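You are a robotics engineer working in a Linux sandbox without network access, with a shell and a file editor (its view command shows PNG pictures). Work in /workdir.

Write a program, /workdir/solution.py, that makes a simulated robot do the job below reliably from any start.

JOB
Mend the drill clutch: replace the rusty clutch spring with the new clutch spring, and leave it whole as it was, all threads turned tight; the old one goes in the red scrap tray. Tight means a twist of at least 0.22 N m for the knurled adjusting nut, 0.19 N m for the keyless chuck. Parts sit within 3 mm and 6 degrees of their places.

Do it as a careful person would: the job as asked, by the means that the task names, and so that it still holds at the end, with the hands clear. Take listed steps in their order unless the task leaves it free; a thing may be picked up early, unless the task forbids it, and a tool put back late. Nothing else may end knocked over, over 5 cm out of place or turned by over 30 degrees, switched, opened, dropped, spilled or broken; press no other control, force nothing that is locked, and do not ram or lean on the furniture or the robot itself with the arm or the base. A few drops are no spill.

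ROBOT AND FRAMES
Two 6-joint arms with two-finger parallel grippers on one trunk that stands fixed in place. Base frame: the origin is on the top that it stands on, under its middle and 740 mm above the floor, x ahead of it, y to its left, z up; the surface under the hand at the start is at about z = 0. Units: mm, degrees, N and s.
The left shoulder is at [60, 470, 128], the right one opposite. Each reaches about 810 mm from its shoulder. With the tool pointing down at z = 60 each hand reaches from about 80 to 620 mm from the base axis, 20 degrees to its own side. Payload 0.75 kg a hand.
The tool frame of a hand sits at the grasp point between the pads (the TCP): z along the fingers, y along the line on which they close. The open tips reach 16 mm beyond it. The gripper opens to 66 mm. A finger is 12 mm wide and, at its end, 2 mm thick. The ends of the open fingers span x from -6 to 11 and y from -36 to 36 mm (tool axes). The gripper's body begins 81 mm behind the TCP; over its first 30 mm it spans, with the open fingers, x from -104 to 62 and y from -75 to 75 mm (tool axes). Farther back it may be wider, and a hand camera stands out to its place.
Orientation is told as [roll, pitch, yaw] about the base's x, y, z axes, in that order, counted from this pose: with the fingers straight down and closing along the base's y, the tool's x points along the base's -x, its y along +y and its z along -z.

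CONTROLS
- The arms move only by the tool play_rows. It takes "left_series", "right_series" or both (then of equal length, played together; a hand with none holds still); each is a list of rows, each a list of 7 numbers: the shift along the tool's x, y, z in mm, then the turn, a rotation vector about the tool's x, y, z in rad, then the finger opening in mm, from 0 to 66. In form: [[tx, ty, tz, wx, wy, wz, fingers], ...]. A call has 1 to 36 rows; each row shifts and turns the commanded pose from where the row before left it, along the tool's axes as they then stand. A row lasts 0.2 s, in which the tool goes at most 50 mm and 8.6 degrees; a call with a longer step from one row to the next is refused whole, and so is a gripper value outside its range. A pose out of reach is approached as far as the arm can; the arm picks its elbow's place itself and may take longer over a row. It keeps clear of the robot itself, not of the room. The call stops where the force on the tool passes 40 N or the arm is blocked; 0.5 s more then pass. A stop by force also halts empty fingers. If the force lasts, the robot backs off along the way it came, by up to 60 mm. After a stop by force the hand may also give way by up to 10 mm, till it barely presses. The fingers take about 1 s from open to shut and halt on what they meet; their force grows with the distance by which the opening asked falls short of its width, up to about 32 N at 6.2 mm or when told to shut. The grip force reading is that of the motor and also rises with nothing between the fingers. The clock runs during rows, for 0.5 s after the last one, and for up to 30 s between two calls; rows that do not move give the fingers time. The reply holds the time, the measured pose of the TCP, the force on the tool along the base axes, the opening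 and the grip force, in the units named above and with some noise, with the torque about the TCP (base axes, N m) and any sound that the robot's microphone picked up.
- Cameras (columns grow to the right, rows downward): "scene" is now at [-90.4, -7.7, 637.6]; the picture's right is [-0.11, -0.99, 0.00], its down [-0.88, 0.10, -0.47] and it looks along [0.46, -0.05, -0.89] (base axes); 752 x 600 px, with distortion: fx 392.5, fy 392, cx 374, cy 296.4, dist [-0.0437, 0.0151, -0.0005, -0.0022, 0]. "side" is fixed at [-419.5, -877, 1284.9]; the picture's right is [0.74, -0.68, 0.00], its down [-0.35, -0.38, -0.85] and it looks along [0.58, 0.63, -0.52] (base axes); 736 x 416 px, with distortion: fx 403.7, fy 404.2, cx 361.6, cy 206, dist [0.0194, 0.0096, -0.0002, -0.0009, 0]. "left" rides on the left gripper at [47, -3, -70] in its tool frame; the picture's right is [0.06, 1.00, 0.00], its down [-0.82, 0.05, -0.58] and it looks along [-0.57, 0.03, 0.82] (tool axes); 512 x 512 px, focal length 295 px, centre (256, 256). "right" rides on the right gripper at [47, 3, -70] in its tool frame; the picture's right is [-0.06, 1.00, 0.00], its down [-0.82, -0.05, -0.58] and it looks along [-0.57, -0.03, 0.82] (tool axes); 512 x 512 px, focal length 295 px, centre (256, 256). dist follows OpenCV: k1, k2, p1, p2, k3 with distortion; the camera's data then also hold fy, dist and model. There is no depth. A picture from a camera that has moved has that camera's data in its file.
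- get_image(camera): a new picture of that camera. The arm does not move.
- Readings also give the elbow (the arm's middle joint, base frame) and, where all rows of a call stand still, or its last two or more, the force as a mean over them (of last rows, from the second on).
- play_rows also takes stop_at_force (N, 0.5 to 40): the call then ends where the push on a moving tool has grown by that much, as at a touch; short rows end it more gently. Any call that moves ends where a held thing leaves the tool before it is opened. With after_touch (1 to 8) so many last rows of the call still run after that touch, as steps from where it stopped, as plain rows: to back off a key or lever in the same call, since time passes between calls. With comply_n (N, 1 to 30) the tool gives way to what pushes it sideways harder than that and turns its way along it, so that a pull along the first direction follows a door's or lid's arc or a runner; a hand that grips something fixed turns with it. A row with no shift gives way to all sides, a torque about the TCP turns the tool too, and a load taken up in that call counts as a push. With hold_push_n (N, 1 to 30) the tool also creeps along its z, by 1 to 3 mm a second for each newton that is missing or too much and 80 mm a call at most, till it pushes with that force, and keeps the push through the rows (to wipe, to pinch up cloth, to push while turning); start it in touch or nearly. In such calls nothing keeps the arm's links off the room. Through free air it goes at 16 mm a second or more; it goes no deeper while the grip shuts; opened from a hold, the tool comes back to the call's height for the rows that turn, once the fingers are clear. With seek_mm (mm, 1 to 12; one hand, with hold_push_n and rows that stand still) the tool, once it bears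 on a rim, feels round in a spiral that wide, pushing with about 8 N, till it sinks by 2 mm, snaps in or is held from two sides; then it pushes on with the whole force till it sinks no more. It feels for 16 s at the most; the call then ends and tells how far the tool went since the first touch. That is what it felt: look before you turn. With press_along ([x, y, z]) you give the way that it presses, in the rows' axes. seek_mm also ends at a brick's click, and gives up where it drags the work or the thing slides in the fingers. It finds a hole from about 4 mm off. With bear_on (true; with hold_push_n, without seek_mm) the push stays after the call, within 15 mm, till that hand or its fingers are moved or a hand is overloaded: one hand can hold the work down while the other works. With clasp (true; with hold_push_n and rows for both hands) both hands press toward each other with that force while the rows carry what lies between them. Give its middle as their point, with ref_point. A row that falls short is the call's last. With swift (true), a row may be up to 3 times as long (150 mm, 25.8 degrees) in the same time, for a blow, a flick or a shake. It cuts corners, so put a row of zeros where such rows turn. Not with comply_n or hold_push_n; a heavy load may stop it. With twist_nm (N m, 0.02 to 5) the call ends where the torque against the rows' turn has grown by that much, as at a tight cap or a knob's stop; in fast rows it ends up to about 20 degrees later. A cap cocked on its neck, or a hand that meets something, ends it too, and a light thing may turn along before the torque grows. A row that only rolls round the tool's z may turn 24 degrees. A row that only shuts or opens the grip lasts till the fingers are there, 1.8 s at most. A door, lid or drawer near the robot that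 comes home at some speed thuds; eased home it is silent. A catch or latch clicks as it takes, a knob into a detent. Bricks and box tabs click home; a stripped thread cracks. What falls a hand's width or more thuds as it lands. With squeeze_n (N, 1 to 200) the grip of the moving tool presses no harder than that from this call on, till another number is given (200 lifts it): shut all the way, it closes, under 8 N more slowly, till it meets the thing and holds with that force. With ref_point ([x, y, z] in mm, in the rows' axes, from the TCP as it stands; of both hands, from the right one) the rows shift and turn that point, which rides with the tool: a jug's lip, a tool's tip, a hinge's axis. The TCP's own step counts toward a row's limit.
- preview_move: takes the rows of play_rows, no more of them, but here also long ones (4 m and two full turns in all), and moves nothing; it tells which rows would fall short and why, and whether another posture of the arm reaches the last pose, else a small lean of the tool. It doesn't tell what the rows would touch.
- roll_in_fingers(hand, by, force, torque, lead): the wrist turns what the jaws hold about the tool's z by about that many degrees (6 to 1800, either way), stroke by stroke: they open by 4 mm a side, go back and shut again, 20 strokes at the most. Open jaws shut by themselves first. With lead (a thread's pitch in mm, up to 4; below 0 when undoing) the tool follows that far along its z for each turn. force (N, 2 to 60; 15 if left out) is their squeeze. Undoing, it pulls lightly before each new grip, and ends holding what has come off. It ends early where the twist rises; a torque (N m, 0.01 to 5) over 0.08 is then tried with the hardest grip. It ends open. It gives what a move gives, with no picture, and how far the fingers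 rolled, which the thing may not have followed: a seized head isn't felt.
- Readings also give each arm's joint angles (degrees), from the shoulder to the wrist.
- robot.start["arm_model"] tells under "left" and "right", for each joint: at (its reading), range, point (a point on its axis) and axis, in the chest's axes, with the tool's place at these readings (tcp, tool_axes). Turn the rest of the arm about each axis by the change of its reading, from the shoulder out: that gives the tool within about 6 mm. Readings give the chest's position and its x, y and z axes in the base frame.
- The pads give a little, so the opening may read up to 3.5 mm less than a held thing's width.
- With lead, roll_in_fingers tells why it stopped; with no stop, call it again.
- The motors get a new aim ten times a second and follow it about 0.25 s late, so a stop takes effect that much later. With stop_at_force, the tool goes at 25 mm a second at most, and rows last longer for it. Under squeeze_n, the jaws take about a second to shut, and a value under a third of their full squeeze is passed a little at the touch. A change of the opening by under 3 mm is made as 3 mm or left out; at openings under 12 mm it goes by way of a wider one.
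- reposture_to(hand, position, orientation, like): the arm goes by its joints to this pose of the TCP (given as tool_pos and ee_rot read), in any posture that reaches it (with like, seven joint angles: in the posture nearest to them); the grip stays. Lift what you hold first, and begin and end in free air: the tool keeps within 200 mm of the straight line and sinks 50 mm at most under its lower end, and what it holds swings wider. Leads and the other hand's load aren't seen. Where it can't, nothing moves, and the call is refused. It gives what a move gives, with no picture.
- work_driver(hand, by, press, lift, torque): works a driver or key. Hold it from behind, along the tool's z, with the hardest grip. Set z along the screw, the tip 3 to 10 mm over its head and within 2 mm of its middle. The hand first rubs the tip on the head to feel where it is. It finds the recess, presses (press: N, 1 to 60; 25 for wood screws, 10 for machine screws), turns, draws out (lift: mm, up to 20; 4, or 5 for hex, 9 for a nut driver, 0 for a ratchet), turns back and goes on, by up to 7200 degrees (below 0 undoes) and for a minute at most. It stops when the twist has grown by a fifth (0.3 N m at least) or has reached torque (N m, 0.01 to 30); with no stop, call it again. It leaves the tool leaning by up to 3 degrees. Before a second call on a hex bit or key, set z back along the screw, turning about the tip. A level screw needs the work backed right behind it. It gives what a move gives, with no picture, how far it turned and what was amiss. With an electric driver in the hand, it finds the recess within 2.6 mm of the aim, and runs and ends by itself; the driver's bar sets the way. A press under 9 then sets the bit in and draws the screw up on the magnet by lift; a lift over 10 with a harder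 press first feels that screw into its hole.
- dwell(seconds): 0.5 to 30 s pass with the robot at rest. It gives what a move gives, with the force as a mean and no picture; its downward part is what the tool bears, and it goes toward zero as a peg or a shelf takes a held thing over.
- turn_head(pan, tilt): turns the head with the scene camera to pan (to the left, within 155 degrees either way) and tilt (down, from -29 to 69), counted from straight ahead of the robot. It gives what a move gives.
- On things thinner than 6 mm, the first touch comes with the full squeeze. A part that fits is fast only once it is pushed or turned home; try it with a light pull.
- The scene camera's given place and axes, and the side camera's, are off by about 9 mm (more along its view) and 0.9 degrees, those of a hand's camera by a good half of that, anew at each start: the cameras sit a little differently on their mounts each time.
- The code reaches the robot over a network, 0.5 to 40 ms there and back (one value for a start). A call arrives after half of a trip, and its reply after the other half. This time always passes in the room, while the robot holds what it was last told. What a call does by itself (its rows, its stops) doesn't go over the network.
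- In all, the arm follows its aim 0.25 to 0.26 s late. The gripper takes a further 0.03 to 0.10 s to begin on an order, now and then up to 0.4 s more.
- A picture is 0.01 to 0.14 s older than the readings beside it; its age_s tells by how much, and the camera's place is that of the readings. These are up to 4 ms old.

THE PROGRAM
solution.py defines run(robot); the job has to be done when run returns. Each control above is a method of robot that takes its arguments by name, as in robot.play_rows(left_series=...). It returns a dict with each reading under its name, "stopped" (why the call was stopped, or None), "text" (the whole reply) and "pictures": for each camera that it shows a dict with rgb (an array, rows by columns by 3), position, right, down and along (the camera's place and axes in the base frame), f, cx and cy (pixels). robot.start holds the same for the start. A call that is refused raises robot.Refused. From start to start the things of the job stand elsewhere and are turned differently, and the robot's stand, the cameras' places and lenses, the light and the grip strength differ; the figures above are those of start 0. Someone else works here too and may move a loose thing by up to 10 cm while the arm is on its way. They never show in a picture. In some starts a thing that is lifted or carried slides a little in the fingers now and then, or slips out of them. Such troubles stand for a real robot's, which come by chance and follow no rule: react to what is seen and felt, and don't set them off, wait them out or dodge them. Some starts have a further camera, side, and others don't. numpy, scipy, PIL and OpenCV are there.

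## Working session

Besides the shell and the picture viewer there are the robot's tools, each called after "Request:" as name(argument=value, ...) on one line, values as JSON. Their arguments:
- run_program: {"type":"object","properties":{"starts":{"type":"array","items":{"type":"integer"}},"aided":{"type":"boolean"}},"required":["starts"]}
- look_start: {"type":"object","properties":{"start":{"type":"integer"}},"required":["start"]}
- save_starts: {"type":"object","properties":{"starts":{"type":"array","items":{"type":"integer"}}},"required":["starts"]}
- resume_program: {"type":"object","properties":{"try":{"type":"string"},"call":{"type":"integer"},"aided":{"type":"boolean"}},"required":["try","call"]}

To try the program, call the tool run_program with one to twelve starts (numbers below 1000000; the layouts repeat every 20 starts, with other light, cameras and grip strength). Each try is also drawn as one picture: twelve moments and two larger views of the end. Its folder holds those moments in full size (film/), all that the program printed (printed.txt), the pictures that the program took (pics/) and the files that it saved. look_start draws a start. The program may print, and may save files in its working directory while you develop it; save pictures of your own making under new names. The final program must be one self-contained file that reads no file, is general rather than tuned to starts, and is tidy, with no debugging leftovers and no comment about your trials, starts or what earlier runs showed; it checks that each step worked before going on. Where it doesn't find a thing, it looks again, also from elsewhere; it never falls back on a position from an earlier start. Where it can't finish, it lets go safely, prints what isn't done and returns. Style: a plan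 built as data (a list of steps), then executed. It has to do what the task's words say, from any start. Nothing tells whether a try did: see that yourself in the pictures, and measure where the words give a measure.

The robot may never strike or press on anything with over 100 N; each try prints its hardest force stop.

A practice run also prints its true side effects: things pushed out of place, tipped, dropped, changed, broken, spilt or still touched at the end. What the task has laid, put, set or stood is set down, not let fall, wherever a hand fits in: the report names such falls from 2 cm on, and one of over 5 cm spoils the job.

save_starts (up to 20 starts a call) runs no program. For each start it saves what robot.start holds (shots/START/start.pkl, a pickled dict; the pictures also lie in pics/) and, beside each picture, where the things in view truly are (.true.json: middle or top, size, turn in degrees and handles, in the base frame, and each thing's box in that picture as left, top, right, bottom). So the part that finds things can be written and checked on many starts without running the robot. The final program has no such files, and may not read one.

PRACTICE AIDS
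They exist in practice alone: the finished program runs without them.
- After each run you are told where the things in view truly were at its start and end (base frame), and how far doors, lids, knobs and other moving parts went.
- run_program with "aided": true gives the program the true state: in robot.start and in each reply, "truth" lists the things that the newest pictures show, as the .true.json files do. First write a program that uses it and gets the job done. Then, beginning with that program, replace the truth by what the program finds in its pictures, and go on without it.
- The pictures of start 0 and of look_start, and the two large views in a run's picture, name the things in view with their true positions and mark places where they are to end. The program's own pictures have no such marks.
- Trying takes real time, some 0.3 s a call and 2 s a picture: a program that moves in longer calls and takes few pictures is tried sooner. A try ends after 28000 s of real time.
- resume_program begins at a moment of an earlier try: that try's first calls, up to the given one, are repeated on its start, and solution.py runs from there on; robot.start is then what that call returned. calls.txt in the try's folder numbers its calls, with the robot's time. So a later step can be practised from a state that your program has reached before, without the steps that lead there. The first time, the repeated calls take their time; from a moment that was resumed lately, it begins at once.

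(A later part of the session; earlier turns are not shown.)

```bash
cd /workdir; cat src/e_cell.py
```

```text
# ---------------------------------------------------------------- the workplace

BENCH = grid(np.arange(-250, 751, 10), np.arange(-750, 751, 10), [0])
VIEW_HEIGHT = 290.0
LOOSE_THING_RANGE = 130.0
TRAY_YAWS = range(0, 180, 15)


@dataclass(eq=False)
class Way:
    """A way for an arm to hold a part: the tool's pose and the part's."""
    cost: float
    arm: Arm
    tool: np.ndarray
    place: np.ndarray

    def resembles(self, other):
        return np.linalg.norm(step_between(self.tool, other.tool) * np.repeat([1, 80], 3)) < 40


class Cell:
    """The robot, and what it has found out about the things around it."""

    def __init__(self, robot):
        self.robot = robot
        self.arms = [Arm(self, side) for side in ('left', 'right')]
        self.worker = self.active = None
        self.drill = None
        self.places = {}  # the pose of each tray, and of each part that is not in a hand
        self.bare = np.zeros(len(BENCH), bool)
        self.heard = ''
        self.tumbled = set()  # the parts that have fallen at some time
        self.chosen, self.failed = [], []  # the ways picked in this attempt, and in failed ones

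    def call(self, name, **arguments):
        try:
            reply = getattr(self.robot, name)(**arguments)
        except self.robot.Refused as refusal:
            raise Mishap(f'{name} was refused: {refusal}') from None
        if name != 'get_image':
            for arm in self.arms:
                arm.read(reply)
        self.heard += ''.join(line for line in reply['text'].splitlines() if 'heard' in line)
        return reply

    def picture(self, camera):
        return Picture(self.call('get_image', camera=camera)['pictures'][camera])

    # What is where

    def position(self, thing):
        return self.places[thing][:3, 3]

    def middle(self, part):
        return apply(self.places[part], part.middle)

    def axis(self, z):
        return apply(self.drill, z * UP)

    def on_spindle(self, thing):
        return thing in self.places and self.position(thing)[2] > 100

    def holder(self, part):
        return next((arm for arm in self.arms if arm.part is part), None)

    @property
    def top(self):
        return max([SPINDLE_TOP] + [self.position(part)[2] + part.height
                                    for part in self.places if self.on_spindle(part)])

    def learn_bench(self, picture):
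        self.bare |= picture.share('green', BENCH[:, None]) > 0.8

    def clearance(self, points, ignored=None):
        """How far points are from the known things, and from where the bench was never seen."""
        solids = [(solid, self.worker.stand) for solid in MAST]
        solids += [(solid, self.drill) for solid in DRILL]
        solids += [(solid, place) for thing, place in self.places.items() if thing is not ignored
                   for solid in thing.solids]
        known = np.min([solid.distance(apply(inverse(place), points)) for solid, place in solids], 0)
        unseen = BENCH[~self.bare]
        for solid, place in [(DRILL[0], self.drill), *((t.body, p) for t, p in self.places.items())]:
            unseen = unseen[solid.distance(apply(inverse(place), unseen)) > 25]
        return np.minimum(known, cKDTree(unseen).query(points * [1, 1, 0.1])[0] + 4)

    def room(self, tools, part=None):
        """How many times the room that it needs the open hand has at these poses around a part."""
        widths = (2 * part.radius, part.opening) if part else (0, WIDE_OPEN)
        points, needed = np.split(hand_points(*widths), [3], axis=1)
        hands = np.array([apply(tool, points) for tool in tools])
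        above_bench = np.where(points[:, 2] < -50, hands[..., 2], np.inf)
        return (np.minimum(self.clearance(hands, part), above_bench) / needed.T).min(1)

    def roomiest(self, part, ways):
        """The best of these ways to hold a part, by cost, room and what has already failed."""
        room = self.room([way.tool for way in ways], part)
        costs = [way.cost for way in ways] - 10 * room.clip(max=3)
        for failed in self.failed:
            costs += [15 * way.resembles(failed) for way in ways]
        for index in costs.argsort():
            way = ways[index]
            if room[index] >= 1 and way.arm.can_take(way.tool):
                note('roomiest', way.arm.side, way.cost, room[index], apply(way.tool, FINGERTIPS), 'roll', wrap(heading(way.tool) - way.arm.azimuth(way.tool[:3, 3])), 'lean', -np.degrees(np.arcsin(way.tool[2, 0])), 'fall', fall(way.place)) #DEV
                self.chosen.append(way)
                return way
        raise Mishap(f'the hands find no room at the {part.name}')

    def free_spots(self, arm):
        """Some free places of the bench near the drill, each after its cost."""
        spots = BENCH[self.bare & (BENCH[:, :2] % 20 == 10).all(1)]
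        radius = apart(spots, apply(arm.stand, arm.shoulder))
        spots = spots[(radius > 195) & (radius < 450)]
        for thing, place in self.places.items():
            spots = spots[thing.body.distance(apply(inverse(place), spots)) > 45]
        if not len(spots):
            raise Failure('no free place was seen on the bench')
        costs = 0.02 * apart(spots, self.axis(0)) - 0.15 * self.clearance(spots).clip(max=120)
        return [(costs[index], spots[index]) for index in costs.argsort()[:12]]

    def carrier(self, *places):
        """The arm that reaches these places with the least lean, and that lean."""
        arm = min(self.arms, key=lambda arm: (max(map(arm.lean_for, places)),
                                              apart(places[0], arm.shoulder)))
        return arm, max(map(arm.lean_for, places))

    # Getting about

    def use(self, arm):
        """Clear the way for an arm, and calibrate it on the drill if that is yet to be done."""
        for other in self.arms:
            if other is not arm:
                self.rest(other)
        if len(arm.drill_fixes) < 3:
            self.calibrate(arm)

    def rest(self, arm):
        home = at_height(arm.shoulder, 310) + [240, 0, 0]
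        if np.linalg.norm(apply(arm.tool, FINGERTIPS) - home) > 40:
            self.travel(arm, arm.hand_pose(home))

    def calibrate(self, arm):
        """Look at the drill, and at the bench on both sides of it, from several postures."""
        stations = ((220, 0, 0), (200, 35, 0), (200, -35, 0), (330, 0, 30), (400, 0, -30),
                    (300, 20, -20), (300, -20, 20), (280, 0, 0), (380, 0, 0))
        for count, (radius, swing, roll) in enumerate(stations, 1):
            tips = arm.shoulder + apply(turn('z', arm.azimuth(self.axis(0)) + swing), [radius, 0, 0])
            self.travel(arm, arm.hand_pose(at_height(tips, VIEW_HEIGHT), roll))
            picture = arm.look()
            if len(arm.drill_fixes) > 1 and not swing:
                for tray in SCRAP_TRAY, SPARES_TRAY:
                    self.spot_tray(picture, tray)
            if count >= 5 and len(arm.drill_fixes) >= 3 and arm.finger_fixes:
                return
        raise Failure(f'the {arm.side} hand camera did not make out the drill')

    def travel(self, arm, target):
        """Go to a tool pose at a height that clears the drill, unless it is a short hop."""
        here, there = arm.underside(arm.tool), arm.underside(target)
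        level = max(here, there)
        swing = np.degrees(np.linalg.norm(step_between(arm.tool, target)[3:]))
        if np.hypot(*arm.miss(target)[:2]) > 25 or swing > 20:
            level = max(level, self.top + 15)
        way = [shift(z=level - here) @ arm.tool] * int(level > here + 8)
        way += [shift(z=level - there) @ target] * int(level > there + 8)
        arm.trim = np.zeros(3)
        arm.move(*way, target)

    # Looking for things

    def overviews(self):
        """Pictures of the whole bench: those at hand first, then new ones from other places."""
        fixed = [name for name in ('scene', 'side') if name in self.robot.start['pictures']]
        for name in fixed:
            yield Picture(self.robot.start['pictures'][name])
        if 'head pan, tilt' in self.robot.start:
            for pan in 35, -35, 0:
                self.call('turn_head', pan=pan, tilt=58)
                yield self.picture('scene')
        for arm in self.arms:
            self.travel(arm, arm.hand_pose(at_height(arm.shoulder * [1, 0.6, 1], 310) + [150, 0, 0]))
            yield arm.look()
            self.rest(arm)

    def views(self, arm, near):
        """Hand pictures of the bench: of a place first, then around it ever farther out."""
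        shoulder = apply(arm.stand, arm.shoulder)
        first = (60, 0) if arm.part is None else (-25, 0)
        for short, swing in first, (130, 0), (60, 20), (60, -20), (160, 40), (160, -40), (-60, 0):
            radius = np.clip(apart(near, shoulder) - short, 170, 540)
            tips = shoulder + apply(turn('z', arm.azimuth(near) + swing), [radius, 0, 0])
            tips[2] = self.top + 20 if (short, swing) == first else VIEW_HEIGHT
            if self.room([arm.hand_pose(tips)])[0] > 1.5:
                self.travel(arm, arm.hand_pose(tips))
                yield arm.look()

    def spot_tray(self, picture, tray, reach=LOOSE_THING_RANGE):
        """Look for a tray near its last place, and note where it is if it is seen."""
        places = places_near(self.position(tray), reach, 10)
        score, place = fit_tray(picture, tray, search(picture, tray.marks, places, TRAY_YAWS)[1])
        note('tray', tray.name, round(score, 2), place[:2, 3], wrap(heading(place))) #DEV
        if score > 0.8:
            self.places[tray] = place
        return score > 0.8

    def floor(self, position):
        """The height of what a loose part at a position rests on."""
        floors = [(tray.body, self.places[tray], TRAY_FLOOR) for tray in (SCRAP_TRAY, SPARES_TRAY)]
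        for solid, place, height in [*floors, (DRILL[0], self.drill, PLATE_TOP)]:
            if solid.distance(apply(inverse(place), at_height(position, 3))) < 0:
                return height
        return 0.0

    def match(self, picture, part, level, vertical):
        """The quality of the best match of a part so near to its noted place, and where it is."""
        place = self.places[part]
        slack = np.r_[np.where(np.abs(place[2, :3]) > 0.7, vertical, level), 0]
        quality, found = fit_part(picture, part, inverse(picture.pose) @ place, slack)
        note('match', part.name, round(quality, 2), place[:3, 3], apply(picture.pose, found[:3, 3]), lambda: show(picture, part, found)) #DEV
        return quality, apply(picture.pose, found[:3, 3])

    def spot_part(self, picture, part, near, reach):
        """Look for a loose part, and note how it rests if it is seen."""
        places = places_near(at_height(near, 2), reach, 4)
        for other in self.places:
            if isinstance(other, Part) and other is not part:
                places = places[apart(places, self.middle(other)) > other.radius + 10]
        best = part.likeness, None
        for _ in range(6):
            if best[0] > 1.5 or not len(places):
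                break
            score, place = search(picture, part.marks, places)
            note('spot', part.name, round(score, 2), place[:3, 3]) #DEV
            if score < 0.72:
                break
            position = at_height(place[:3, 3], self.floor(place[:3, 3]))
            score, place = fit_resting(picture, part, position)
            expected = ramp(apart(apply(place, part.middle), near), 60, 20)
            best = max(best, (score + 0.2 * expected, place), key=merit)
            places = places[apart(places, position) > 40]
        place, noted = best[1], self.places[part]
        if place is None:
            return False
        if not part.telltales and place[:3, 2] @ noted[:3, 2] < -0.05:
            place = place @ part.turned_over
        self.places[part] = place @ turn('z', heading(noted) * (fall(place) < 1))
        note('found', part.name, best[0], self.middle(part), fall(place), bearing(place[:3, 2])) #DEV
        return True

    def move_record(self, part, position):
        self.places[part] = pose(self.places[part][:3, :3], position)

    def find(self, part, arm):
        """Find a loose part again, from as many places as it takes, and with both arms."""
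        near = self.middle(part)
        for seeker in sorted(self.arms, key=lambda other: other is not arm):
            self.use(seeker)
            seeker.fingers(WIDE_OPEN)
            for count, picture in enumerate(self.views(seeker, near)):
                for tray in SCRAP_TRAY, SPARES_TRAY:
                    self.spot_tray(picture, tray)
                if self.spot_part(picture, part, near, 400 if count else LOOSE_THING_RANGE):
                    return
        raise Failure(f'the {part.name} was not found')
```

```bash
cd /workdir; cat src/f_job.py
```

```text
# ---------------------------------------------------------------- handling

STROKE_END = 160.0
TURNING_PAD = 1.0
WRIST_FRICTION = 0.13  # N m that a twist reading may owe to the wrist itself
CLEAR_OF_SPINDLE = SPINDLE_TOP + 8
ROLLS = range(-165, 166, 15)
LEANS = range(-40, 51, 10)  # as far as the hand can lean next to the bench


def grips(arm, part):
    return -4.5 < arm.width - 2 * part.radius < 2


def close_on(arm, part):
    arm.fingers(0, squeeze_n=part.squeeze)
    if not grips(arm, part):
        raise Mishap(f'the fingers missed the {part.name}')


def take_hold(cell, arm, part):
    """Note that the part between the shut fingers now goes with the hand."""
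    place = cell.places.pop(part)
    arm.spin = heading(place) - heading(arm.tool)
    arm.part, arm.hold = part, inverse(arm.tool) @ place @ turn('z', -arm.spin)
    arm.hold = shift(arm.hold[0, 3], 0, arm.hold[2, 3]) @ turn('y', arm.slant) @ pose(FINGERS_DOWN)


def let_go(cell, arm, foot, tipped=0.0):
    """Open the fingers, and note how the part is left."""
    part = arm.part
    cell.places[part] = (shift(*foot) @ turn('z', heading(arm.tool)) @ part.resting(tipped)
                         @ turn('z', arm.spin))
    arm.part = None
    arm.fingers(part.opening)


def check_hold(arm):
    """See how the part sits in the fingers, since it may have slid; returns the picture."""
    part = arm.part
    if not grips(arm, part):
        raise Mishap(f'the {part.name} slipped out')
    picture = arm.look()
    near, far = (fit_part(picture, part, inverse(arm.mount) @ arm.hold, slack)
                 for slack in ((4, 0.6, 4, 4), (8, 0.6, 14, 16)))
    quality, found = far if far[0] > near[0] + 0.05 else near
    change = step_between(arm.hold, arm.mount @ found) #DEV
    note('hold', part.name, round(near[0], 2), round(far[0], 2), (arm.mount @ found)[:3, 3], 'change', change[:3], np.degrees(change[4]), lambda: show(picture, part, found)) #DEV
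    if quality < GOOD_MATCH:
        raise Mishap(f'the {part.name} is not seen upright in the fingers')
    arm.hold = arm.mount @ found
    arm.hold[1, 3] = 0
    return picture


def hangs_low(arm):
    """Whether the held part has slid so far that the fingers have little of it left."""
    tips = apply(inverse(arm.hold), FINGERTIPS)[2]
    return arm.part.height - tips < 0.55 * (arm.part.height - arm.part.tips)


# On the spindle

def see_on_spindle(cell, arm, part):
    """Check a part on the spindle; tells whether it is at its noted height, else corrects that."""
    foot = cell.position(part)[2]
    slack = max(8, part.entered - part.seat + 3)
    quality, seen = cell.match(arm.look(), part, 2, slack)
    if quality < GOOD_MATCH:
        raise Mishap(f'the {part.name} is not seen on the spindle')
    height = max(seen[2], part.seat)
    if abs(height - foot) > part.vagueness:
        cell.move_record(part, cell.axis(height))
    return abs(height - foot) <= part.vagueness


def reach_down(cell, arm, part, tips, lean=0.0, pad=3.0):
    """Put the open fingers around a part on the spindle."""
    def at(z):
        return arm.hand_pose(cell.axis(z), 0, lean, pad)

    arm.fingers(part.opening)
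    if apart(apply(arm.tool, FINGERTIPS), cell.axis(0)) > 8:
        cell.travel(arm, at(cell.top + 14))
        arm.look()
        arm.settle(at(cell.top + 14), 1.5, 5)
    arm.move(at(cell.position(part)[2] + tips), pace=12)
    see_on_spindle(cell, arm, part)
    arm.settle(at(cell.position(part)[2] + tips))


def take_off(cell, part, destination):
    """Grip a part that is not screwed on, and draw it up the spindle till it is clear."""
    arm, lean = cell.carrier(cell.axis(CLEAR_OF_SPINDLE + part.tips), *destination)
    cell.use(arm)
    reach_down(cell, arm, part, part.tips, lean)
    close_on(arm, part)
    foot = cell.position(part)
    take_hold(cell, arm, part)
    if part.pitch:
        arm.roll_to(arm.goal[5] + 30)
    roll = heading(arm.tool) - arm.azimuth(foot)
    for height in [foot[2] + 12] * bool(part.pitch) + [CLEAR_OF_SPINDLE + 4]:
        arm.move(arm.carry_pose(arm.upright(cell.axis(height), roll)), pace=6)
        if apply(arm.tool, arm.point)[2] < (foot[2] + height) / 2 - 1:
            arm.relax()
            let_go(cell, arm, foot)
            raise Mishap(f'the {part.name} does not come off')
    check_hold(arm)
    if hangs_low(arm):
        lay_on_spindle(cell, arm, roll)
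        raise Mishap(f'the {part.name} slid in the fingers')
    return arm


def turn_over(cell, arm):
    """Put aside a part that slides past its thread since a fall, noting that it is on its head."""
    part = arm.part
    if part in cell.tumbled and not part.telltales:
        put_aside(cell, arm)
        cell.places[part] = cell.places[part] @ part.turned_over


def lay_on_spindle(cell, arm, roll):
    """Lower the held part from above the spindle till it rests, and let go."""
    def at(z):
        return arm.carry_pose(arm.upright(cell.axis(z), roll))

    part = arm.part
    for _ in range(2):
        arm.settle(at(CLEAR_OF_SPINDLE), height=3)
        check_hold(arm)
        arm.settle(at(CLEAR_OF_SPINDLE), height=3)
        arm.move(at(part.entered + 6), pace=6)
        arm.settle(at(part.entered + 6), height=3, tries=2)
        for push in 2, 5:
            arm.move(at(part.entered - 2), pace=4, push=push)
            above = apply(arm.tool, arm.point)[2] - part.entered
            if above < 2.5 and not part.pitch:
                break
        if above < 2.5 and (above > -4 or not part.pitch):
            break
        arm.move(at(CLEAR_OF_SPINDLE + 4), pace=6)
    else:
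        if above < 0:
            turn_over(cell, arm)
        raise Mishap(f'the {part.name} did not find its place on the spindle')
    arm.relax()
    let_go(cell, arm, cell.axis(part.entered))
    if not see_on_spindle(cell, arm, part):
        raise Mishap(f'the {part.name} does not lie in its place on the spindle')


def regrip(cell, arm, part, angle):
    """Turn the open hand back around a part on the spindle, and grip it again."""
    arm.fingers(part.opening)
    tips = cell.axis(cell.position(part)[2] + part.turning_tips)
    arm.get_in_step()
    arm.goal = arm.joints_for(arm.hand_pose(tips, arm.joints[5] + arm.model[5], pad=0))
    if arm.roll_to(angle):
        raise Mishap(f'the open hand met something at the {part.name}')
    arm.settle(arm.hand_pose(tips, angle + arm.model[5], pad=TURNING_PAD), 1.5, 3, 2)
    close_on(arm, part)


def turn_part(cell, arm, part, degrees, **options):
    """Turn a gripped part off (above 0) or on, following its thread; returns why it stopped."""
    begin, foot = arm.joints[5], cell.position(part)[2]

    def foot_after(angle):
        return np.clip(foot + part.pitch * angle / 360, part.seat, part.entered)

    stop = arm.roll_to(arm.goal[5] + degrees, foot_after(degrees) - foot, **options)
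    cell.move_record(part, cell.axis(foot_after(arm.joints[5] - begin)))
    if not grips(arm, part):
        raise Mishap(f'the fingers slid off the {part.name}')
    return stop


def tighten(cell, arm, part, degrees):
    """Turn on in small steps, by so much at most; tells whether the twist got well above tight."""
    firm = 0
    while degrees > 0:
        if arm.goal[5] < -STROKE_END:
            regrip(cell, arm, part, 0)
        step = 5 if arm.twist < 0.2 else 1.5
        turn_part(cell, arm, part, -step, push=2)
        degrees -= step
        firm += arm.twist > part.tight + WRIST_FRICTION
        if firm >= 6 or arm.twist > part.tight + 2 * WRIST_FRICTION:
            return True
    return False


def run_down(cell, arm, part):
    """Screw a part on, in long strokes till it is near its seat; tells whether it got tight."""
    free = max(0, 360 * (cell.position(part)[2] - part.seat) / part.pitch - 25)
    for _ in range(int(free / STROKE_END / 2) + 6):
        regrip(cell, arm, part, STROKE_END)
        last = 0 <= free < 2 * STROKE_END
        stop = turn_part(cell, arm, part, -free if last else -2 * STROKE_END, push=2, twist_nm=0.45)
        slow = 30 if stop else 120 if last else 0
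        free -= STROKE_END - arm.joints[5] + slow
        if tighten(cell, arm, part, slow):
            return True
    return False


# On the bench

def tipping(place):
    """How far a part is tipped about its level y axis, either way."""
    return np.degrees(np.arctan2(np.cross(place[:3, 1], UP) @ place[:3, 2], place[2, 2]))


def carrying_leans(arm, destination):
    """The leans of a grip with which an arm can take a part to where it is to go."""
    least = max(map(arm.lean_for, destination), default=0)
    return least, min(max(least, 32), LEANS[-1])


def ways_to_lift(arm, part, place, destination):
    """Grips on a part that stands; those that serve for carrying it on are cheaper."""
    tips = apply(place, part.tips * UP)
    least, most = carrying_leans(arm, destination)
    return [Way(0.05 * abs(roll) + 0.4 * lean + 25 * (not least <= lean <= most)
                + 0.01 * apart(tips, arm.shoulder), arm, arm.hand_pose(tips, roll, lean), place)
            for roll, lean in product(ROLLS, {min(least, most), *range(0, LEANS[-1], 8)})]


def ways_to_right(arm, part, place):
    """Grips across a part that has fallen over, the cheaper the more upright they can get it."""
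    middle = apply(place, part.middle)
    ground = at_height(middle, apply(place, part.body.vertices)[:, 2].min())
    tips = at_height(middle, max(middle[2] - 8, ground[2] + 2))
    toward = bearing(place[:3, 2]) - arm.azimuth(middle)
    stances = [(wrap(toward), 90), (wrap(toward + 180), -90)]
    if fall(place) > 135:
        stances = product(ROLLS, [180])
    return [Way(0.05 * abs(roll) + 0.02 * apart(tips, arm.shoulder)
                + 1.5 * np.abs(wrap(lean + tipped - np.array(LEANS))).min(),
                arm, arm.hand_pose(tips, roll, lean), arm.upright(ground, roll) @ part.resting(tipped))
            for (roll, tipped), lean in product(stances, LEANS)]


def hover(cell, part, destination):
    """Choose how to grip a loose part, and bring the open hand over it till the view agrees."""
    for _ in range(4):
        place = cell.places[part]
        way = cell.roomiest(part, [way for arm in cell.arms for way in (
            ways_to_lift(arm, part, place, destination) if fall(place) < 45
            else ways_to_right(arm, part, place))])
        cell.use(way.arm)
        way.arm.fingers(WIDE_OPEN)
        top = apply(place, part.body.vertices)[:, 2].max()
        cell.travel(way.arm, shift(z=top + 25 - apply(way.tool, FINGERTIPS)[2]) @ way.tool)
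        if not cell.spot_part(way.arm.look(), part, cell.middle(part), 24):
            raise Mishap(f'the {part.name} is no longer where it was')
        moved = cell.middle(part) - apply(place, part.middle)
        if place[:3, 2] @ cell.places[part][:3, 2] > 0.985 and np.hypot(*moved[:2]) < 15:
            cell.places[part] = shift(*moved) @ way.place
            return way
    raise Mishap(f'it is not clear how the {part.name} lies')


def close_in(cell, arm, part, grip):
    """Come down around a loose part, checking its place all the way, and lift it a little."""
    def around(z):
        return shift(z=z) @ cell.places[part] @ grip

    def has_moved(level, vertical):
        quality, seen = cell.match(arm.look(), part, level, vertical)
        if quality < GOOD_MATCH:
            raise Mishap(f'the {part.name} is no longer where it was')
        moved = apart(seen, cell.position(part)) > 2.5
        cell.move_record(part, seen)
        return moved

    top = apply(cell.places[part], part.body.vertices)[:, 2].max()
    depth = top - apply(around(0), FINGERTIPS)[2]
    arm.fingers(part.opening)
    for _ in range(3):
        arm.settle(around(depth + 10), 1.5, 5)
        if not has_moved(10, 0):
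            break
    arm.move(around(2), pace=10)
    has_moved(6, 2)
    arm.settle(around(0), 1.0)
    close_on(arm, part)
    take_hold(cell, arm, part)
    arm.move(shift(z=25) @ arm.tool, pace=10)
    check_hold(arm)


def pick_up(cell, part, destination):
    """Pick a loose part up; one that has fallen over or lies badly is first stood near by."""
    for _ in range(6):
        cell.find(part, cell.carrier(cell.middle(part), *destination)[0])
        way = hover(cell, part, destination)
        arm, place = way.arm, cell.places[part]
        close_in(cell, arm, part, inverse(way.place) @ way.tool)
        least, most = carrying_leans(arm, destination)
        if fall(place) < 45 and hangs_low(arm):
            set_down(cell, arm, shift(*place[:3, 3]) @ turn('z', heading(arm.tool)))
        elif fall(place) < 45 and least - 6 < arm.slant < most + 6:
            return arm
        else:
            put_aside(cell, arm)
    raise Mishap(f'the {part.name} was not got into a good grip')


def set_down(cell, arm, place):
    """Lower the held part till it rests at a pose, let go and come up."""
    part, target = arm.part, arm.carry_pose(place)
    arm.move(shift(z=8) @ target, pace=12)
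    for push in 2, 5:
        arm.move(shift(z=-1) @ target, pace=4, push=push)
        if arm.miss(target)[2] < 2:
            break
    if not grips(arm, part) or arm.miss(target)[2] > 8:
        raise Mishap(f'the {part.name} did not come down to its place')
    arm.relax()
    middle = apply(arm.tool @ arm.hold, part.middle)
    let_go(cell, arm, at_height(middle, cell.floor(middle)), tipping(place))
    arm.move(shift(z=part.height + 20) @ arm.tool, pace=15)
    if fall(place) < 1:
        quality, seen = cell.match(arm.look(), part, 8, 0)
        if quality < GOOD_MATCH:
            raise Mishap(f'the {part.name} does not stand where it was put')
        cell.move_record(part, seen)


def put_aside(cell, arm):
    """Set the held part down on a free place of the bench, as upright as the hand can get it."""
    part, ways = arm.part, []
    tilts = sorted(wrap(arm.slant - np.array(LEANS)), key=abs)[:3]
    if LEANS[0] < arm.slant < LEANS[-1]:
        tilts[0] = 0
    for (cost, spot), roll, tipped in product(cell.free_spots(arm), range(-90, 91, 30), tilts):
        place = arm.upright(spot, roll) @ part.resting(tipped)
        ways.append(Way(cost + 0.05 * abs(roll) + 1.5 * abs(tipped), arm, arm.carry_pose(place), place))
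    way = cell.roomiest(part, ways)
    spot = at_height(apply(way.place, part.middle), 0)
    cell.travel(arm, shift(z=45) @ way.tool)
    if check_hold(arm).share('not green', spot + circle(part.radius + 12, 0)) > 0.45:
        cell.bare[apart(BENCH, spot) < 50] = False
        raise Mishap(f'the place for the {part.name} is no longer free')
    set_down(cell, arm, way.place)


def fetch(cell, part, *destination):
    """The arm that holds a part, after taking it from wherever it is."""
    take = take_off if cell.on_spindle(part) else pick_up
    return cell.holder(part) or take(cell, part, destination)


# ---------------------------------------------------------------- the steps

def survey(cell):
    """Find the drill and the trays."""
    for picture in cell.overviews():
        if cell.drill is None:
            near_robot = BENCH[(BENCH[:, 0] > 0) & (apart(BENCH, 0) < 560)]
            score, drill = search(picture, DRILL_MARKS, near_robot, range(0, 360, 12))
            note('drill seen', score, drill[:3, 3], heading(drill)) #DEV
            if score > 0.6:
                _, cell.drill = search(picture, DRILL_MARKS, places_near(drill[:3, 3], 12, 3),
                                       heading(drill) + np.arange(-9, 10, 3))
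        for tray in SCRAP_TRAY, SPARES_TRAY:
            score, place = search(picture, tray.marks, BENCH, TRAY_YAWS)
            note('tray seen', tray.name, score, place[:2, 3]) #DEV
            if score > 0.86:
                cell.places.setdefault(tray, place)
        if cell.drill is not None and len(cell.places) == 2:
            break
    else:
        raise Failure('the drill and both trays were not found')
    for part in OLD_SPRING, NUT, COLLAR, CHUCK:
        cell.places[part] = cell.drill @ shift(z=part.seat)
    cell.places[NEW_SPRING] = shift(*at_height(cell.position(SPARES_TRAY), TRAY_FLOOR))
    cell.worker = min(cell.arms, key=lambda arm: apart(arm.shoulder, cell.axis(0)))


def unscrew(cell, part):
    """Undo a threaded part, and lift it off."""
    arm = cell.worker
    if cell.on_spindle(part):
        cell.use(arm)
        reach_down(cell, arm, part, part.turning_tips, pad=TURNING_PAD)
        turns = (part.entered - cell.position(part)[2]) / part.pitch
        for _ in range(max(1, int(turns * 180 / STROKE_END + 1))):
            regrip(cell, arm, part, -STROKE_END)
            if turn_part(cell, arm, part, 2 * STROKE_END):
                raise Mishap(f'the {part.name} does not turn')
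        arm.fingers(part.opening)
        arm.roll_to(0)
        fetch(cell, part)


def park(cell, part):
    """Stand a part on a free place of the bench."""
    put_aside(cell, fetch(cell, part))


def scrap(cell, part):
    """Lay a part in the middle of the scrap tray."""
    def middle():
        return at_height(cell.position(SCRAP_TRAY), TRAY_FLOOR)

    arm = fetch(cell, part, cell.position(SCRAP_TRAY))
    if not any(cell.spot_tray(picture, SCRAP_TRAY, LOOSE_THING_RANGE * (1 + count // 2))
               for count, picture in enumerate(cell.views(arm, cell.position(SCRAP_TRAY)))):
        raise Failure('the scrap tray was not found')
    places = {roll: arm.upright(middle(), roll) for roll in ROLLS}
    way = cell.roomiest(part, [Way(0.05 * abs(roll), arm, arm.carry_pose(place), place)
                               for roll, place in places.items()])
    for height in 70, 35:
        cell.travel(arm, arm.carry_pose(pose(way.place[:3, :3], middle() + height * UP)))
        score, place = fit_tray(check_hold(arm), SCRAP_TRAY, cell.places[SCRAP_TRAY])
        note('tray close', score, place[:2, 3], wrap(heading(place))) #DEV
        if score < 0.65 or apart(place[:3, 3], cell.position(SCRAP_TRAY)) > 15:
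            raise Mishap('the scrap tray is no longer where it was')
        cell.places[SCRAP_TRAY] = place
    set_down(cell, arm, pose(way.place[:3, :3], middle()))


def put_on(cell, part):
    """Lower a part onto the spindle, and leave it lying loose there."""
    arm = fetch(cell, part, cell.axis(CLEAR_OF_SPINDLE + part.tips))
    above = cell.axis(CLEAR_OF_SPINDLE)
    roll = wrap(heading(cell.drill) - arm.spin - arm.azimuth(above))
    if part is not COLLAR or not arm.can_take(arm.carry_pose(arm.upright(above, roll))):
        roll = 0
    cell.travel(arm, arm.carry_pose(arm.upright(above + 6 * UP, roll)))
    check_hold(arm)
    lay_on_spindle(cell, arm, roll)


def screw_on(cell, part):
    """Run a threaded part down to its seat, and tighten it."""
    arm = cell.worker
    cell.use(arm)
    reach_down(cell, arm, part, part.turning_tips, pad=TURNING_PAD)
    tight = run_down(cell, arm, part)
    arm.fingers(part.opening)
    arm.roll_to(0)
    if not tight:
        put_on(cell, part)
        raise Mishap(f'the {part.name} had not caught its thread')
    cell.move_record(part, cell.axis(part.seat))
    if not see_on_spindle(cell, arm, part):
        raise Mishap(f'the {part.name} is tight but not on its seat')


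def snap_on(cell, part):
    """Press a part that lies loose on its seat till it snaps home."""
    arm = cell.worker
    cell.use(arm)
    reach_down(cell, arm, part, part.tips)
    cell.heard = ''
    close_on(arm, part)
    gripped = arm.tool
    for push in range(12, 40, 4):
        arm.move(gripped, push=push)
        if 'snap' in cell.heard:
            break
    arm.relax()
    arm.fingers(part.opening)
    if 'snap' not in cell.heard:
        raise Mishap(f'the {part.name} did not snap home')
    cell.move_record(part, cell.axis(part.seat))


def withdraw(cell):
    """Put down whatever is still held, and take both hands away."""
    for arm in cell.arms:
        if arm.part is not None:
            put_aside(cell, arm)
    for arm in cell.arms:
        cell.rest(arm)


PLAN = [
    ('find the drill and the trays', survey),
    ('unscrew the chuck', unscrew, CHUCK),
    ('set the chuck aside', park, CHUCK),
    ('pull the collar off and set it aside', park, COLLAR),
    ('unscrew the adjusting nut', unscrew, NUT),
    ('set the nut aside', park, NUT),
    ('put the rusty spring in the scrap tray', scrap, OLD_SPRING),
    ('put the new spring on', put_on, NEW_SPRING),
    ('put the nut on', put_on, NUT),
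    ('screw the nut tight', screw_on, NUT),
    ('put the collar on', put_on, COLLAR),
    ('press the collar home', snap_on, COLLAR),
    ('put the chuck on', put_on, CHUCK),
    ('screw the chuck tight', screw_on, CHUCK),
    ('clear the hands', withdraw),
]
ATTEMPTS = 7


def recover(cell):
    """After a mishap, free the hands, and see whether a part that slipped out is on the spindle."""
    for arm in cell.arms:
        part, foot = arm.part, apply(arm.tool, arm.point)
        if part is not None and not grips(arm, part):
            let_go(cell, arm, cell.axis(part.entered))
            cell.tumbled.add(part)
            if apart(foot, cell.axis(0)) > 15 or cell.match(arm.look(), part, 3, 8)[0] < GOOD_MATCH:
                cell.move_record(part, at_height(foot, 0))
        if arm.part is None:
            arm.fingers(WIDE_OPEN)


def perform(cell, step, *arguments):
    cell.failed = []
    for _ in range(ATTEMPTS):
        cell.chosen = []
        try:
            return step(cell, *arguments)
        except Mishap as mishap:
            print(f'Setback: {mishap}.')
            note('MISHAP', mishap) #DEV
            cell.failed += cell.chosen[-1:]
            recover(cell)
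    raise Failure('it went wrong again and again')


def run(robot):
    cell = Cell(robot)
    for index, (title, *step) in enumerate(PLAN):
        note('=====', title) #DEV
        try:
            perform(cell, *step)
        except Failure as failure:
            print(f'Could not {title}: {failure}.')
            print('Not done: ' + '; '.join(entry[0] for entry in PLAN[index:-1]) + '.')
            try:
                recover(cell)
                perform(cell, withdraw)
            except Failure as second:
                print(f'Could not clear the hands: {second}.')
            return
    print('The new spring is in, the drill is whole and tight, and the old spring is scrapped.')
```

```bash
cd /workdir; cp -r src src_v23; python3 dev/build.py final; wc -l solution.py; grep -n "note(\|#DEV" solution.py | head; cat dev/build.py; cat dev/n.sh; cat dev/x3.py; cat dev/x4.py
```

```text
1748 lines
1748 solution.py
import sys,glob
s=''.join(open(f).read().rstrip('\n')+'\n\n\n' for f in sorted(glob.glob('/workdir/src/[a-f]_*.py'))).rstrip('\n')+'\n'
if 'final' in sys.argv: s=''.join(l for l in s.splitlines(True) if not l.rstrip().endswith('#DEV'))
else:
    s+=open('/workdir/dev/harness.py').read()
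    for a in sys.argv[1:]: s+=open(a).read()
compile(s,'s','exec'); open('/workdir/solution.py','w').write(s); print(len(s.splitlines()),'lines')
#!/bin/bash
# n.sh run from to [exclude-regex]
awk -v a=${2:-0} -v b=${3:-99999} '$1>=a && $1<=b' /workdir/runs/$1/notes.txt | grep -v "joints allow.*\]\"\]$" | grep -v -E "${4:-XXXX}" | sed -E 's/ +/ /g; s/\[ /[/g; s/ \]/]/g; s/"(left|right) joints allow[^"]*",? ?//' | cut -c1-${W:-170}

_fetch = fetch; _dropped = set()
def fetch(cell, part, *destination):
    arm = _fetch(cell, part, *destination)
    if part not in _dropped:
        _dropped.add(part)
        rng = np.random.default_rng(int(abs(cell.axis(0)[0] * 1000)) + len(_dropped))
        spot = cell.free_spots(arm)[0][1]
        T = arm.carry_pose(arm.upright(spot + rng.uniform(70, 170) * UP, rng.uniform(-90, 90)))
        cell.travel(arm, T); arm.move(T @ turn('y', rng.choice([-1, 1]) * rng.uniform(25, 45)))
        arm.fingers(WIDE_OPEN); cell.call('dwell', seconds=2); note('DROP', part.name, spot)
        raise Mishap('test drop')
    return arm

_park = park
def park2(cell, part):
    _park(cell, part)
    cell.tumbled.add(part); cell.places[part] = cell.places[part] @ part.turned_over; note('FLIPPING')
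    PLAN[5] = PLAN[5][0], _park, part
    perform(cell, _park, part)
PLAN[5] = PLAN[5][0], park2, NUT
```

Request:
run_program(starts=[20,21,22,23,24,25,26,27,28,29,30,31])

```text
start 20: the program ran to its end; ended at 30 s after 20 calls; force stops 0; side effects: none; picture: runs/033_start20/film.png
truly, at the start (base frame, mm): clutch spring middle [145.0, 151.0, 12.0], turned -62.0 degrees; clutch collar middle [230.0, 0.0, 154.0], turned -90.0 degrees; keyless chuck middle [230.0, 0.0, 206.0], turned -90.0 degrees; red scrap tray top [240.0, -200.0, 4.0], turned -90.0 degrees; leaflet middle [473.0, 371.0, 133.0], turned -79.0 degrees; scrap tray middle [240.0, -200.0, 13.0], turned -90.0 degrees
truly, at the end (base frame, mm): clutch spring middle [145.0, 151.0, 12.0], turned -62.0 degrees; clutch collar middle [230.0, 0.0, 154.0], turned -90.0 degrees; keyless chuck middle [230.0, 0.0, 206.0], turned -90.0 degrees; red scrap tray top [240.0, -200.0, 4.0], turned -90.0 degrees; leaflet middle [473.0, 371.0, 133.0], turned -79.0 degrees; scrap tray middle [240.0, -200.0, 13.0], turned -90.0 degrees
Could not unscrew the chuck: the left hand camera did not make out the drill.
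Not done: unscrew the chuck; set the chuck aside; pull the collar off and set it aside; unscrew the adjusting nut; set the nut aside; put the rusty spring in the scrap tray; put the new spring on; put the nut on; screw the nut tight; put the collar on; press the collar home; put the chuck on; screw the chuck tight.

start 21: the program ran to its end; ended at 574 s after 395 calls; force stops 0; side effects: none; picture: runs/033_start21/film.png
truly, at the start (base frame, mm): clutch spring middle [220.0, 87.0, 12.0], turned -72.0 degrees; clutch collar middle [280.0, -100.0, 154.0], turned -90.0 degrees; keyless chuck middle [280.0, -100.0, 206.0], turned -90.0 degrees; red scrap tray top [290.0, -300.0, 4.0], turned -90.0 degrees; scrap tray middle [290.0, -300.0, 13.0], turned -90.0 degrees
truly, at the end (base frame, mm): clutch spring middle [280.0, -101.0, 148.0], turned -58.0 degrees; clutch collar middle [280.0, -100.0, 154.0], turned -89.0 degrees; keyless chuck middle [280.0, -100.0, 206.0], turned 51.0 degrees; rusty clutch spring middle [289.0, -301.0, 12.0], turned -113.0 degrees; red scrap tray top [290.0, -300.0, 4.0], turned -90.0 degrees; scrap tray middle [290.0, -300.0, 13.0], turned -90.0 degrees
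The new spring is in, the drill is whole and tight, and the old spring is scrapped.

start 22: the program ran to its end; ended at 553 s after 371 calls; force stops 0; side effects: none; picture: runs/033_start22/film.png
truly, at the start (base frame, mm): clutch spring middle [220.0, 258.0, 12.0], turned -108.0 degrees; clutch collar middle [180.0, 100.0, 154.0], turned -90.0 degrees; keyless chuck middle [180.0, 100.0, 206.0], turned -90.0 degrees; red scrap tray top [190.0, -100.0, 4.0], turned -90.0 degrees; leaflet middle [454.0, 416.0, 133.0], turned -91.0 degrees; spares tray middle [220.0, 258.0, 6.0], turned -108.0 degrees
truly, at the end (base frame, mm): clutch spring middle [180.0, 101.0, 148.0], turned -174.0 degrees; clutch collar middle [180.0, 100.0, 154.0], turned -90.0 degrees; keyless chuck middle [180.0, 100.0, 206.0], turned 71.0 degrees; rusty clutch spring middle [191.0, -100.0, 12.0], turned -137.0 degrees; red scrap tray top [190.0, -100.0, 4.0], turned -90.0 degrees; leaflet middle [454.0, 416.0, 133.0], turned -91.0 degrees; spares tray middle [220.0, 258.0, 6.0], turned -108.0 degrees
The new spring is in, the drill is whole and tight, and the old spring is scrapped.

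start 23: the program ran to its end; ended at 149 s after 98 calls; force stops 0; side effects: rw chuck is still touched; picture: runs/033_start23/film.png
truly, at the start (base frame, mm): clutch spring middle [162.0, 99.0, 12.0], turned -98.0 degrees; clutch collar middle [180.0, -50.0, 154.0], turned -90.0 degrees; keyless chuck middle [180.0, -50.0, 206.0], turned -90.0 degrees; red scrap tray top [190.0, -250.0, 4.0], turned -90.0 degrees; scrap tray middle [190.0, -250.0, 13.0], turned -90.0 degrees; leaflet middle [523.0, 180.0, 133.0], turned -83.0 degrees
truly, at the end (base frame, mm): clutch spring middle [162.0, 99.0, 12.0], turned -98.0 degrees; clutch collar middle [180.0, -50.0, 154.0], turned -90.0 degrees; keyless chuck middle [-4.0, -138.0, 32.0], turned 81.0 degrees; scrap tray middle [190.0, -250.0, 13.0], turned -90.0 degrees; spares tray middle [162.0, 99.0, 6.0], turned -98.0 degrees; leaflet middle [523.0, 180.0, 133.0], turned -83.0 degrees
Setback: the right arm was stopped: out of reach.
Setback: reposture_to was refused: it found no way there; nothing moved.
Setback: reposture_to was refused: it found no way there; nothing moved.
Setback: reposture_to was refused: it found no way there; nothing moved.
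Setback: reposture_to was refused: it found no way there; nothing moved.
Setback: reposture_to was refused: it found no way there; nothing moved.
Setback: reposture_to was refused: it found no way there; nothing moved.
Could not set the chuck aside: it went wrong again and again.
Not done: set the chuck aside; pull the collar off and set it aside; unscrew the adjusting nut; set the nut aside; put the rusty spring in the scrap tray; put the new spring on; put the nut on; screw the nut tight; put the collar on; press the collar home; put the chuck on; screw the chuck tight.
Setback: reposture_to was refused: it found no way there; nothing moved.
Setback: reposture_to was refused: it found no way there; nothing moved.
Setback: reposture_to was refused: it found no way there; nothing moved.
Setback: reposture_to was refused: it found no way there; nothing moved.
Setback: reposture_to was refused: it found no way there; nothing moved.
Setback: reposture_to was refused: it found no way there; nothing moved.
Setback: reposture_to was refused: it found no way there; nothing moved.
Could not clear the hands: it went wrong again and again.

start 24: the program ran to its end; ended at 629 s after 425 calls; force stops 0; side effects: none; picture: runs/033_start24/film.png
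truly, at the start (base frame, mm): clutch spring middle [240.0, 191.0, 12.0], turned -65.0 degrees; clutch collar middle [280.0, 0.0, 154.0], turned -90.0 degrees; keyless chuck middle [280.0, 0.0, 206.0], turned -90.0 degrees; red scrap tray top [290.0, -200.0, 4.0], turned -90.0 degrees; leaflet middle [482.0, 367.0, 133.0], turned -91.0 degrees; scrap tray middle [290.0, -200.0, 13.0], turned -90.0 degrees; spares tray middle [240.0, 191.0, 6.0], turned -65.0 degrees
truly, at the end (base frame, mm): clutch spring middle [280.0, 1.0, 148.0], turned -134.0 degrees; knurled adjusting nut middle [280.0, 0.0, 162.0], turned -81.0 degrees; clutch collar middle [280.0, 0.0, 154.0], turned -89.0 degrees; keyless chuck middle [280.0, 0.0, 206.0], turned 32.0 degrees; rusty clutch spring middle [290.0, -200.0, 12.0], turned -120.0 degrees; red scrap tray top [290.0, -200.0, 4.0], turned -90.0 degrees; leaflet middle [482.0, 367.0, 133.0], turned -91.0 degrees; scrap tray middle [290.0, -200.0, 13.0], turned -90.0 degrees; spares tray middle [240.0, 191.0, 6.0], turned -65.0 degrees
The new spring is in, the drill is whole and tight, and the old spring is scrapped.

start 25: the program ran to its end; ended at 229 s after 143 calls; force stops 0; side effects: rw nut is still touched; picture: runs/033_start25/film.png
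truly, at the start (base frame, mm): clutch spring middle [246.0, 335.0, 12.0], turned -105.0 degrees; clutch collar middle [180.0, 100.0, 154.0], turned -90.0 degrees; keyless chuck middle [180.0, 100.0, 206.0], turned -90.0 degrees; red scrap tray top [190.0, -100.0, 4.0], turned -90.0 degrees; leaflet middle [458.0, 399.0, 133.0], turned -95.0 degrees; spares tray middle [246.0, 335.0, 6.0], turned -105.0 degrees
truly, at the end (base frame, mm): clutch spring middle [246.0, 335.0, 12.0], turned -105.0 degrees; knurled adjusting nut middle [17.0, 107.0, 203.0], turned -72.0 degrees; clutch collar middle [111.0, 244.0, 20.0], turned -155.0 degrees; keyless chuck middle [16.0, 222.0, 32.0], turned 34.0 degrees; rusty clutch spring middle [180.0, 100.0, 148.0], turned -90.0 degrees; red scrap tray top [190.0, -100.0, 4.0], turned -90.0 degrees; scrap tray middle [190.0, -100.0, 13.0], turned -90.0 degrees; spares tray middle [246.0, 335.0, 6.0], turned -105.0 degrees
Setback: the left arm was stopped: out of reach.
Setback: reposture_to was refused: it found no way there; nothing moved.
Setback: reposture_to was refused: it found no way there; nothing moved.
Setback: reposture_to was refused: it found no way there; nothing moved.
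Setback: reposture_to was refused: it found no way there; nothing moved.
Setback: reposture_to was refused: it found no way there; nothing moved.
Setback: reposture_to was refused: it found no way there; nothing moved.
Could not set the nut aside: it went wrong again and again.
Not done: set the nut aside; put the rusty spring in the scrap tray; put the new spring on; put the nut on; screw the nut tight; put the collar on; press the collar home; put the chuck on; screw the chuck tight.
Setback: reposture_to was refused: it found no way there; nothing moved.
Setback: reposture_to was refused: it found no way there; nothing moved.
Setback: reposture_to was refused: it found no way there; nothing moved.
Setback: reposture_to was refused: it found no way there; nothing moved.
Setback: reposture_to was refused: it found no way there; nothing moved.
Setback: reposture_to was refused: it found no way there; nothing moved.
Setback: reposture_to was refused: it found no way there; nothing moved.
Could not clear the hands: it went wrong again and again.

start 26: the program ran to its end; ended at 601 s after 414 calls; force stops 0; side effects: none; picture: runs/033_start26/film.png
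truly, at the start (base frame, mm): clutch spring middle [128.0, 177.0, 12.0], turned -117.0 degrees; clutch collar middle [130.0, -50.0, 154.0], turned -90.0 degrees; keyless chuck middle [130.0, -50.0, 206.0], turned -90.0 degrees; red scrap tray top [140.0, -250.0, 4.0], turned -90.0 degrees; leaflet middle [408.0, 240.0, 133.0], turned -106.0 degrees; scrap tray middle [140.0, -250.0, 13.0], turned -90.0 degrees
truly, at the end (base frame, mm): clutch spring middle [130.0, -50.0, 148.0], turned -153.0 degrees; clutch collar middle [130.0, -50.0, 154.0], turned -91.0 degrees; keyless chuck middle [130.0, -50.0, 206.0], turned 10.0 degrees; rusty clutch spring middle [140.0, -252.0, 12.0], turned -86.0 degrees; red scrap tray top [140.0, -250.0, 4.0], turned -90.0 degrees; leaflet middle [408.0, 240.0, 133.0], turned -106.0 degrees; scrap tray middle [140.0, -250.0, 13.0], turned -90.0 degrees
The new spring is in, the drill is whole and tight, and the old spring is scrapped.

start 27: the program ran to its end; ended at 629 s after 426 calls; force stops 0; side effects: none; picture: runs/033_start27/film.png
truly, at the start (base frame, mm): clutch spring middle [275.0, 213.0, 12.0], turned -60.0 degrees; clutch collar middle [180.0, 50.0, 154.0], turned -90.0 degrees; keyless chuck middle [180.0, 50.0, 206.0], turned -90.0 degrees; red scrap tray top [190.0, -150.0, 4.0], turned -90.0 degrees; leaflet middle [511.0, 344.0, 133.0], turned -101.0 degrees; spares tray middle [275.0, 213.0, 6.0], turned -60.0 degrees
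truly, at the end (base frame, mm): clutch collar middle [180.0, 50.0, 154.0], turned -91.0 degrees; keyless chuck middle [180.0, 50.0, 206.0], turned 51.0 degrees; rusty clutch spring middle [189.0, -151.0, 12.0], turned -85.0 degrees; red scrap tray top [190.0, -150.0, 4.0], turned -90.0 degrees; leaflet middle [511.0, 344.0, 133.0], turned -101.0 degrees; spares tray middle [275.0, 213.0, 6.0], turned -60.0 degrees
Setback: the rusty spring slid in the fingers.
The new spring is in, the drill is whole and tight, and the old spring is scrapped.

start 28: the program ran to its end; ended at 614 s after 419 calls; force stops 0; side effects: none; picture: runs/033_start28/film.png
truly, at the start (base frame, mm): clutch spring middle [407.0, 96.0, 12.0], turned -115.0 degrees; clutch collar middle [280.0, -100.0, 154.0], turned -90.0 degrees; keyless chuck middle [280.0, -100.0, 206.0], turned -90.0 degrees; red scrap tray top [290.0, -300.0, 4.0], turned -90.0 degrees; scrap tray middle [290.0, -300.0, 13.0], turned -90.0 degrees
truly, at the end (base frame, mm): clutch spring middle [280.0, -101.0, 148.0], turned -137.0 degrees; knurled adjusting nut middle [280.0, -100.0, 162.0], turned -158.0 degrees; clutch collar middle [280.0, -100.0, 154.0], turned -90.0 degrees; keyless chuck middle [280.0, -100.0, 206.0], turned 54.0 degrees; rusty clutch spring middle [288.0, -302.0, 12.0], turned -114.0 degrees; red scrap tray top [290.0, -300.0, 4.0], turned -90.0 degrees; scrap tray middle [290.0, -300.0, 13.0], turned -90.0 degrees
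Setback: the adjusting nut is no longer where it was.
The new spring is in, the drill is whole and tight, and the old spring is scrapped.

start 29: the program ran to its end; ended at 592 s after 395 calls; force stops 0; side effects: none; picture: runs/033_start29/film.png
truly, at the start (base frame, mm): clutch spring middle [151.0, 64.0, 12.0], turned -75.0 degrees; clutch collar middle [180.0, -100.0, 154.0], turned -90.0 degrees; keyless chuck middle [180.0, -100.0, 206.0], turned -90.0 degrees; red scrap tray top [190.0, -300.0, 4.0], turned -90.0 degrees; leaflet middle [412.0, 230.0, 133.0], turned -87.0 degrees; scrap tray middle [190.0, -300.0, 13.0], turned -90.0 degrees
truly, at the end (base frame, mm): clutch collar middle [180.0, -100.0, 154.0], turned -89.0 degrees; keyless chuck middle [180.0, -100.0, 206.0], turned 70.0 degrees; rusty clutch spring middle [189.0, -301.0, 12.0], turned -81.0 degrees; red scrap tray top [190.0, -300.0, 4.0], turned -90.0 degrees; leaflet middle [412.0, 230.0, 133.0], turned -87.0 degrees; scrap tray middle [190.0, -300.0, 13.0], turned -90.0 degrees
The new spring is in, the drill is whole and tight, and the old spring is scrapped.

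start 30: the program ran to its end; ended at 631 s after 423 calls; force stops 0; side effects: none; picture: runs/033_start30/film.png
truly, at the start (base frame, mm): clutch spring middle [330.0, 254.0, 12.0], turned -68.0 degrees; clutch collar middle [230.0, 50.0, 154.0], turned -90.0 degrees; keyless chuck middle [230.0, 50.0, 206.0], turned -90.0 degrees; red scrap tray top [240.0, -150.0, 4.0], turned -90.0 degrees; spares tray middle [330.0, 254.0, 6.0], turned -68.0 degrees; leaflet middle [585.0, 335.0, 133.0], turned -79.0 degrees
truly, at the end (base frame, mm): clutch spring middle [230.0, 51.0, 148.0], turned -128.0 degrees; clutch collar middle [230.0, 50.0, 154.0], turned -90.0 degrees; keyless chuck middle [230.0, 50.0, 206.0], turned 43.0 degrees; rusty clutch spring middle [239.0, -152.0, 12.0], turned -101.0 degrees; red scrap tray top [240.0, -150.0, 4.0], turned -90.0 degrees; spares tray middle [330.0, 253.0, 6.0], turned -68.0 degrees; leaflet middle [585.0, 335.0, 133.0], turned -79.0 degrees
Setback: the left arm was stopped: stopped in row 6 (left hand): the held thing left the tool; the commanded pose is now the measured one.
The new spring is in, the drill is whole and tight, and the old spring is scrapped.

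start 31: the program ran to its end; ended at 577 s after 394 calls; force stops 0; side effects: none; picture: runs/033_start31/film.png
truly, at the start (base frame, mm): clutch spring middle [202.0, 289.0, 12.0], turned -97.0 degrees; clutch collar middle [180.0, 100.0, 154.0], turned -90.0 degrees; keyless chuck middle [180.0, 100.0, 206.0], turned -90.0 degrees; red scrap tray top [190.0, -100.0, 4.0], turned -90.0 degrees; leaflet middle [459.0, 392.0, 133.0], turned -94.0 degrees; spares tray middle [202.0, 289.0, 6.0], turned -97.0 degrees
truly, at the end (base frame, mm): clutch collar middle [180.0, 100.0, 154.0], turned -90.0 degrees; keyless chuck middle [180.0, 100.0, 206.0], turned 71.0 degrees; rusty clutch spring middle [190.0, -98.0, 12.0], turned -94.0 degrees; red scrap tray top [190.0, -100.0, 4.0], turned -90.0 degrees; leaflet middle [459.0, 392.0, 133.0], turned -94.0 degrees; spares tray middle [202.0, 289.0, 6.0], turned -97.0 degrees
The new spring is in, the drill is whole and tight, and the old spring is scrapped.
```

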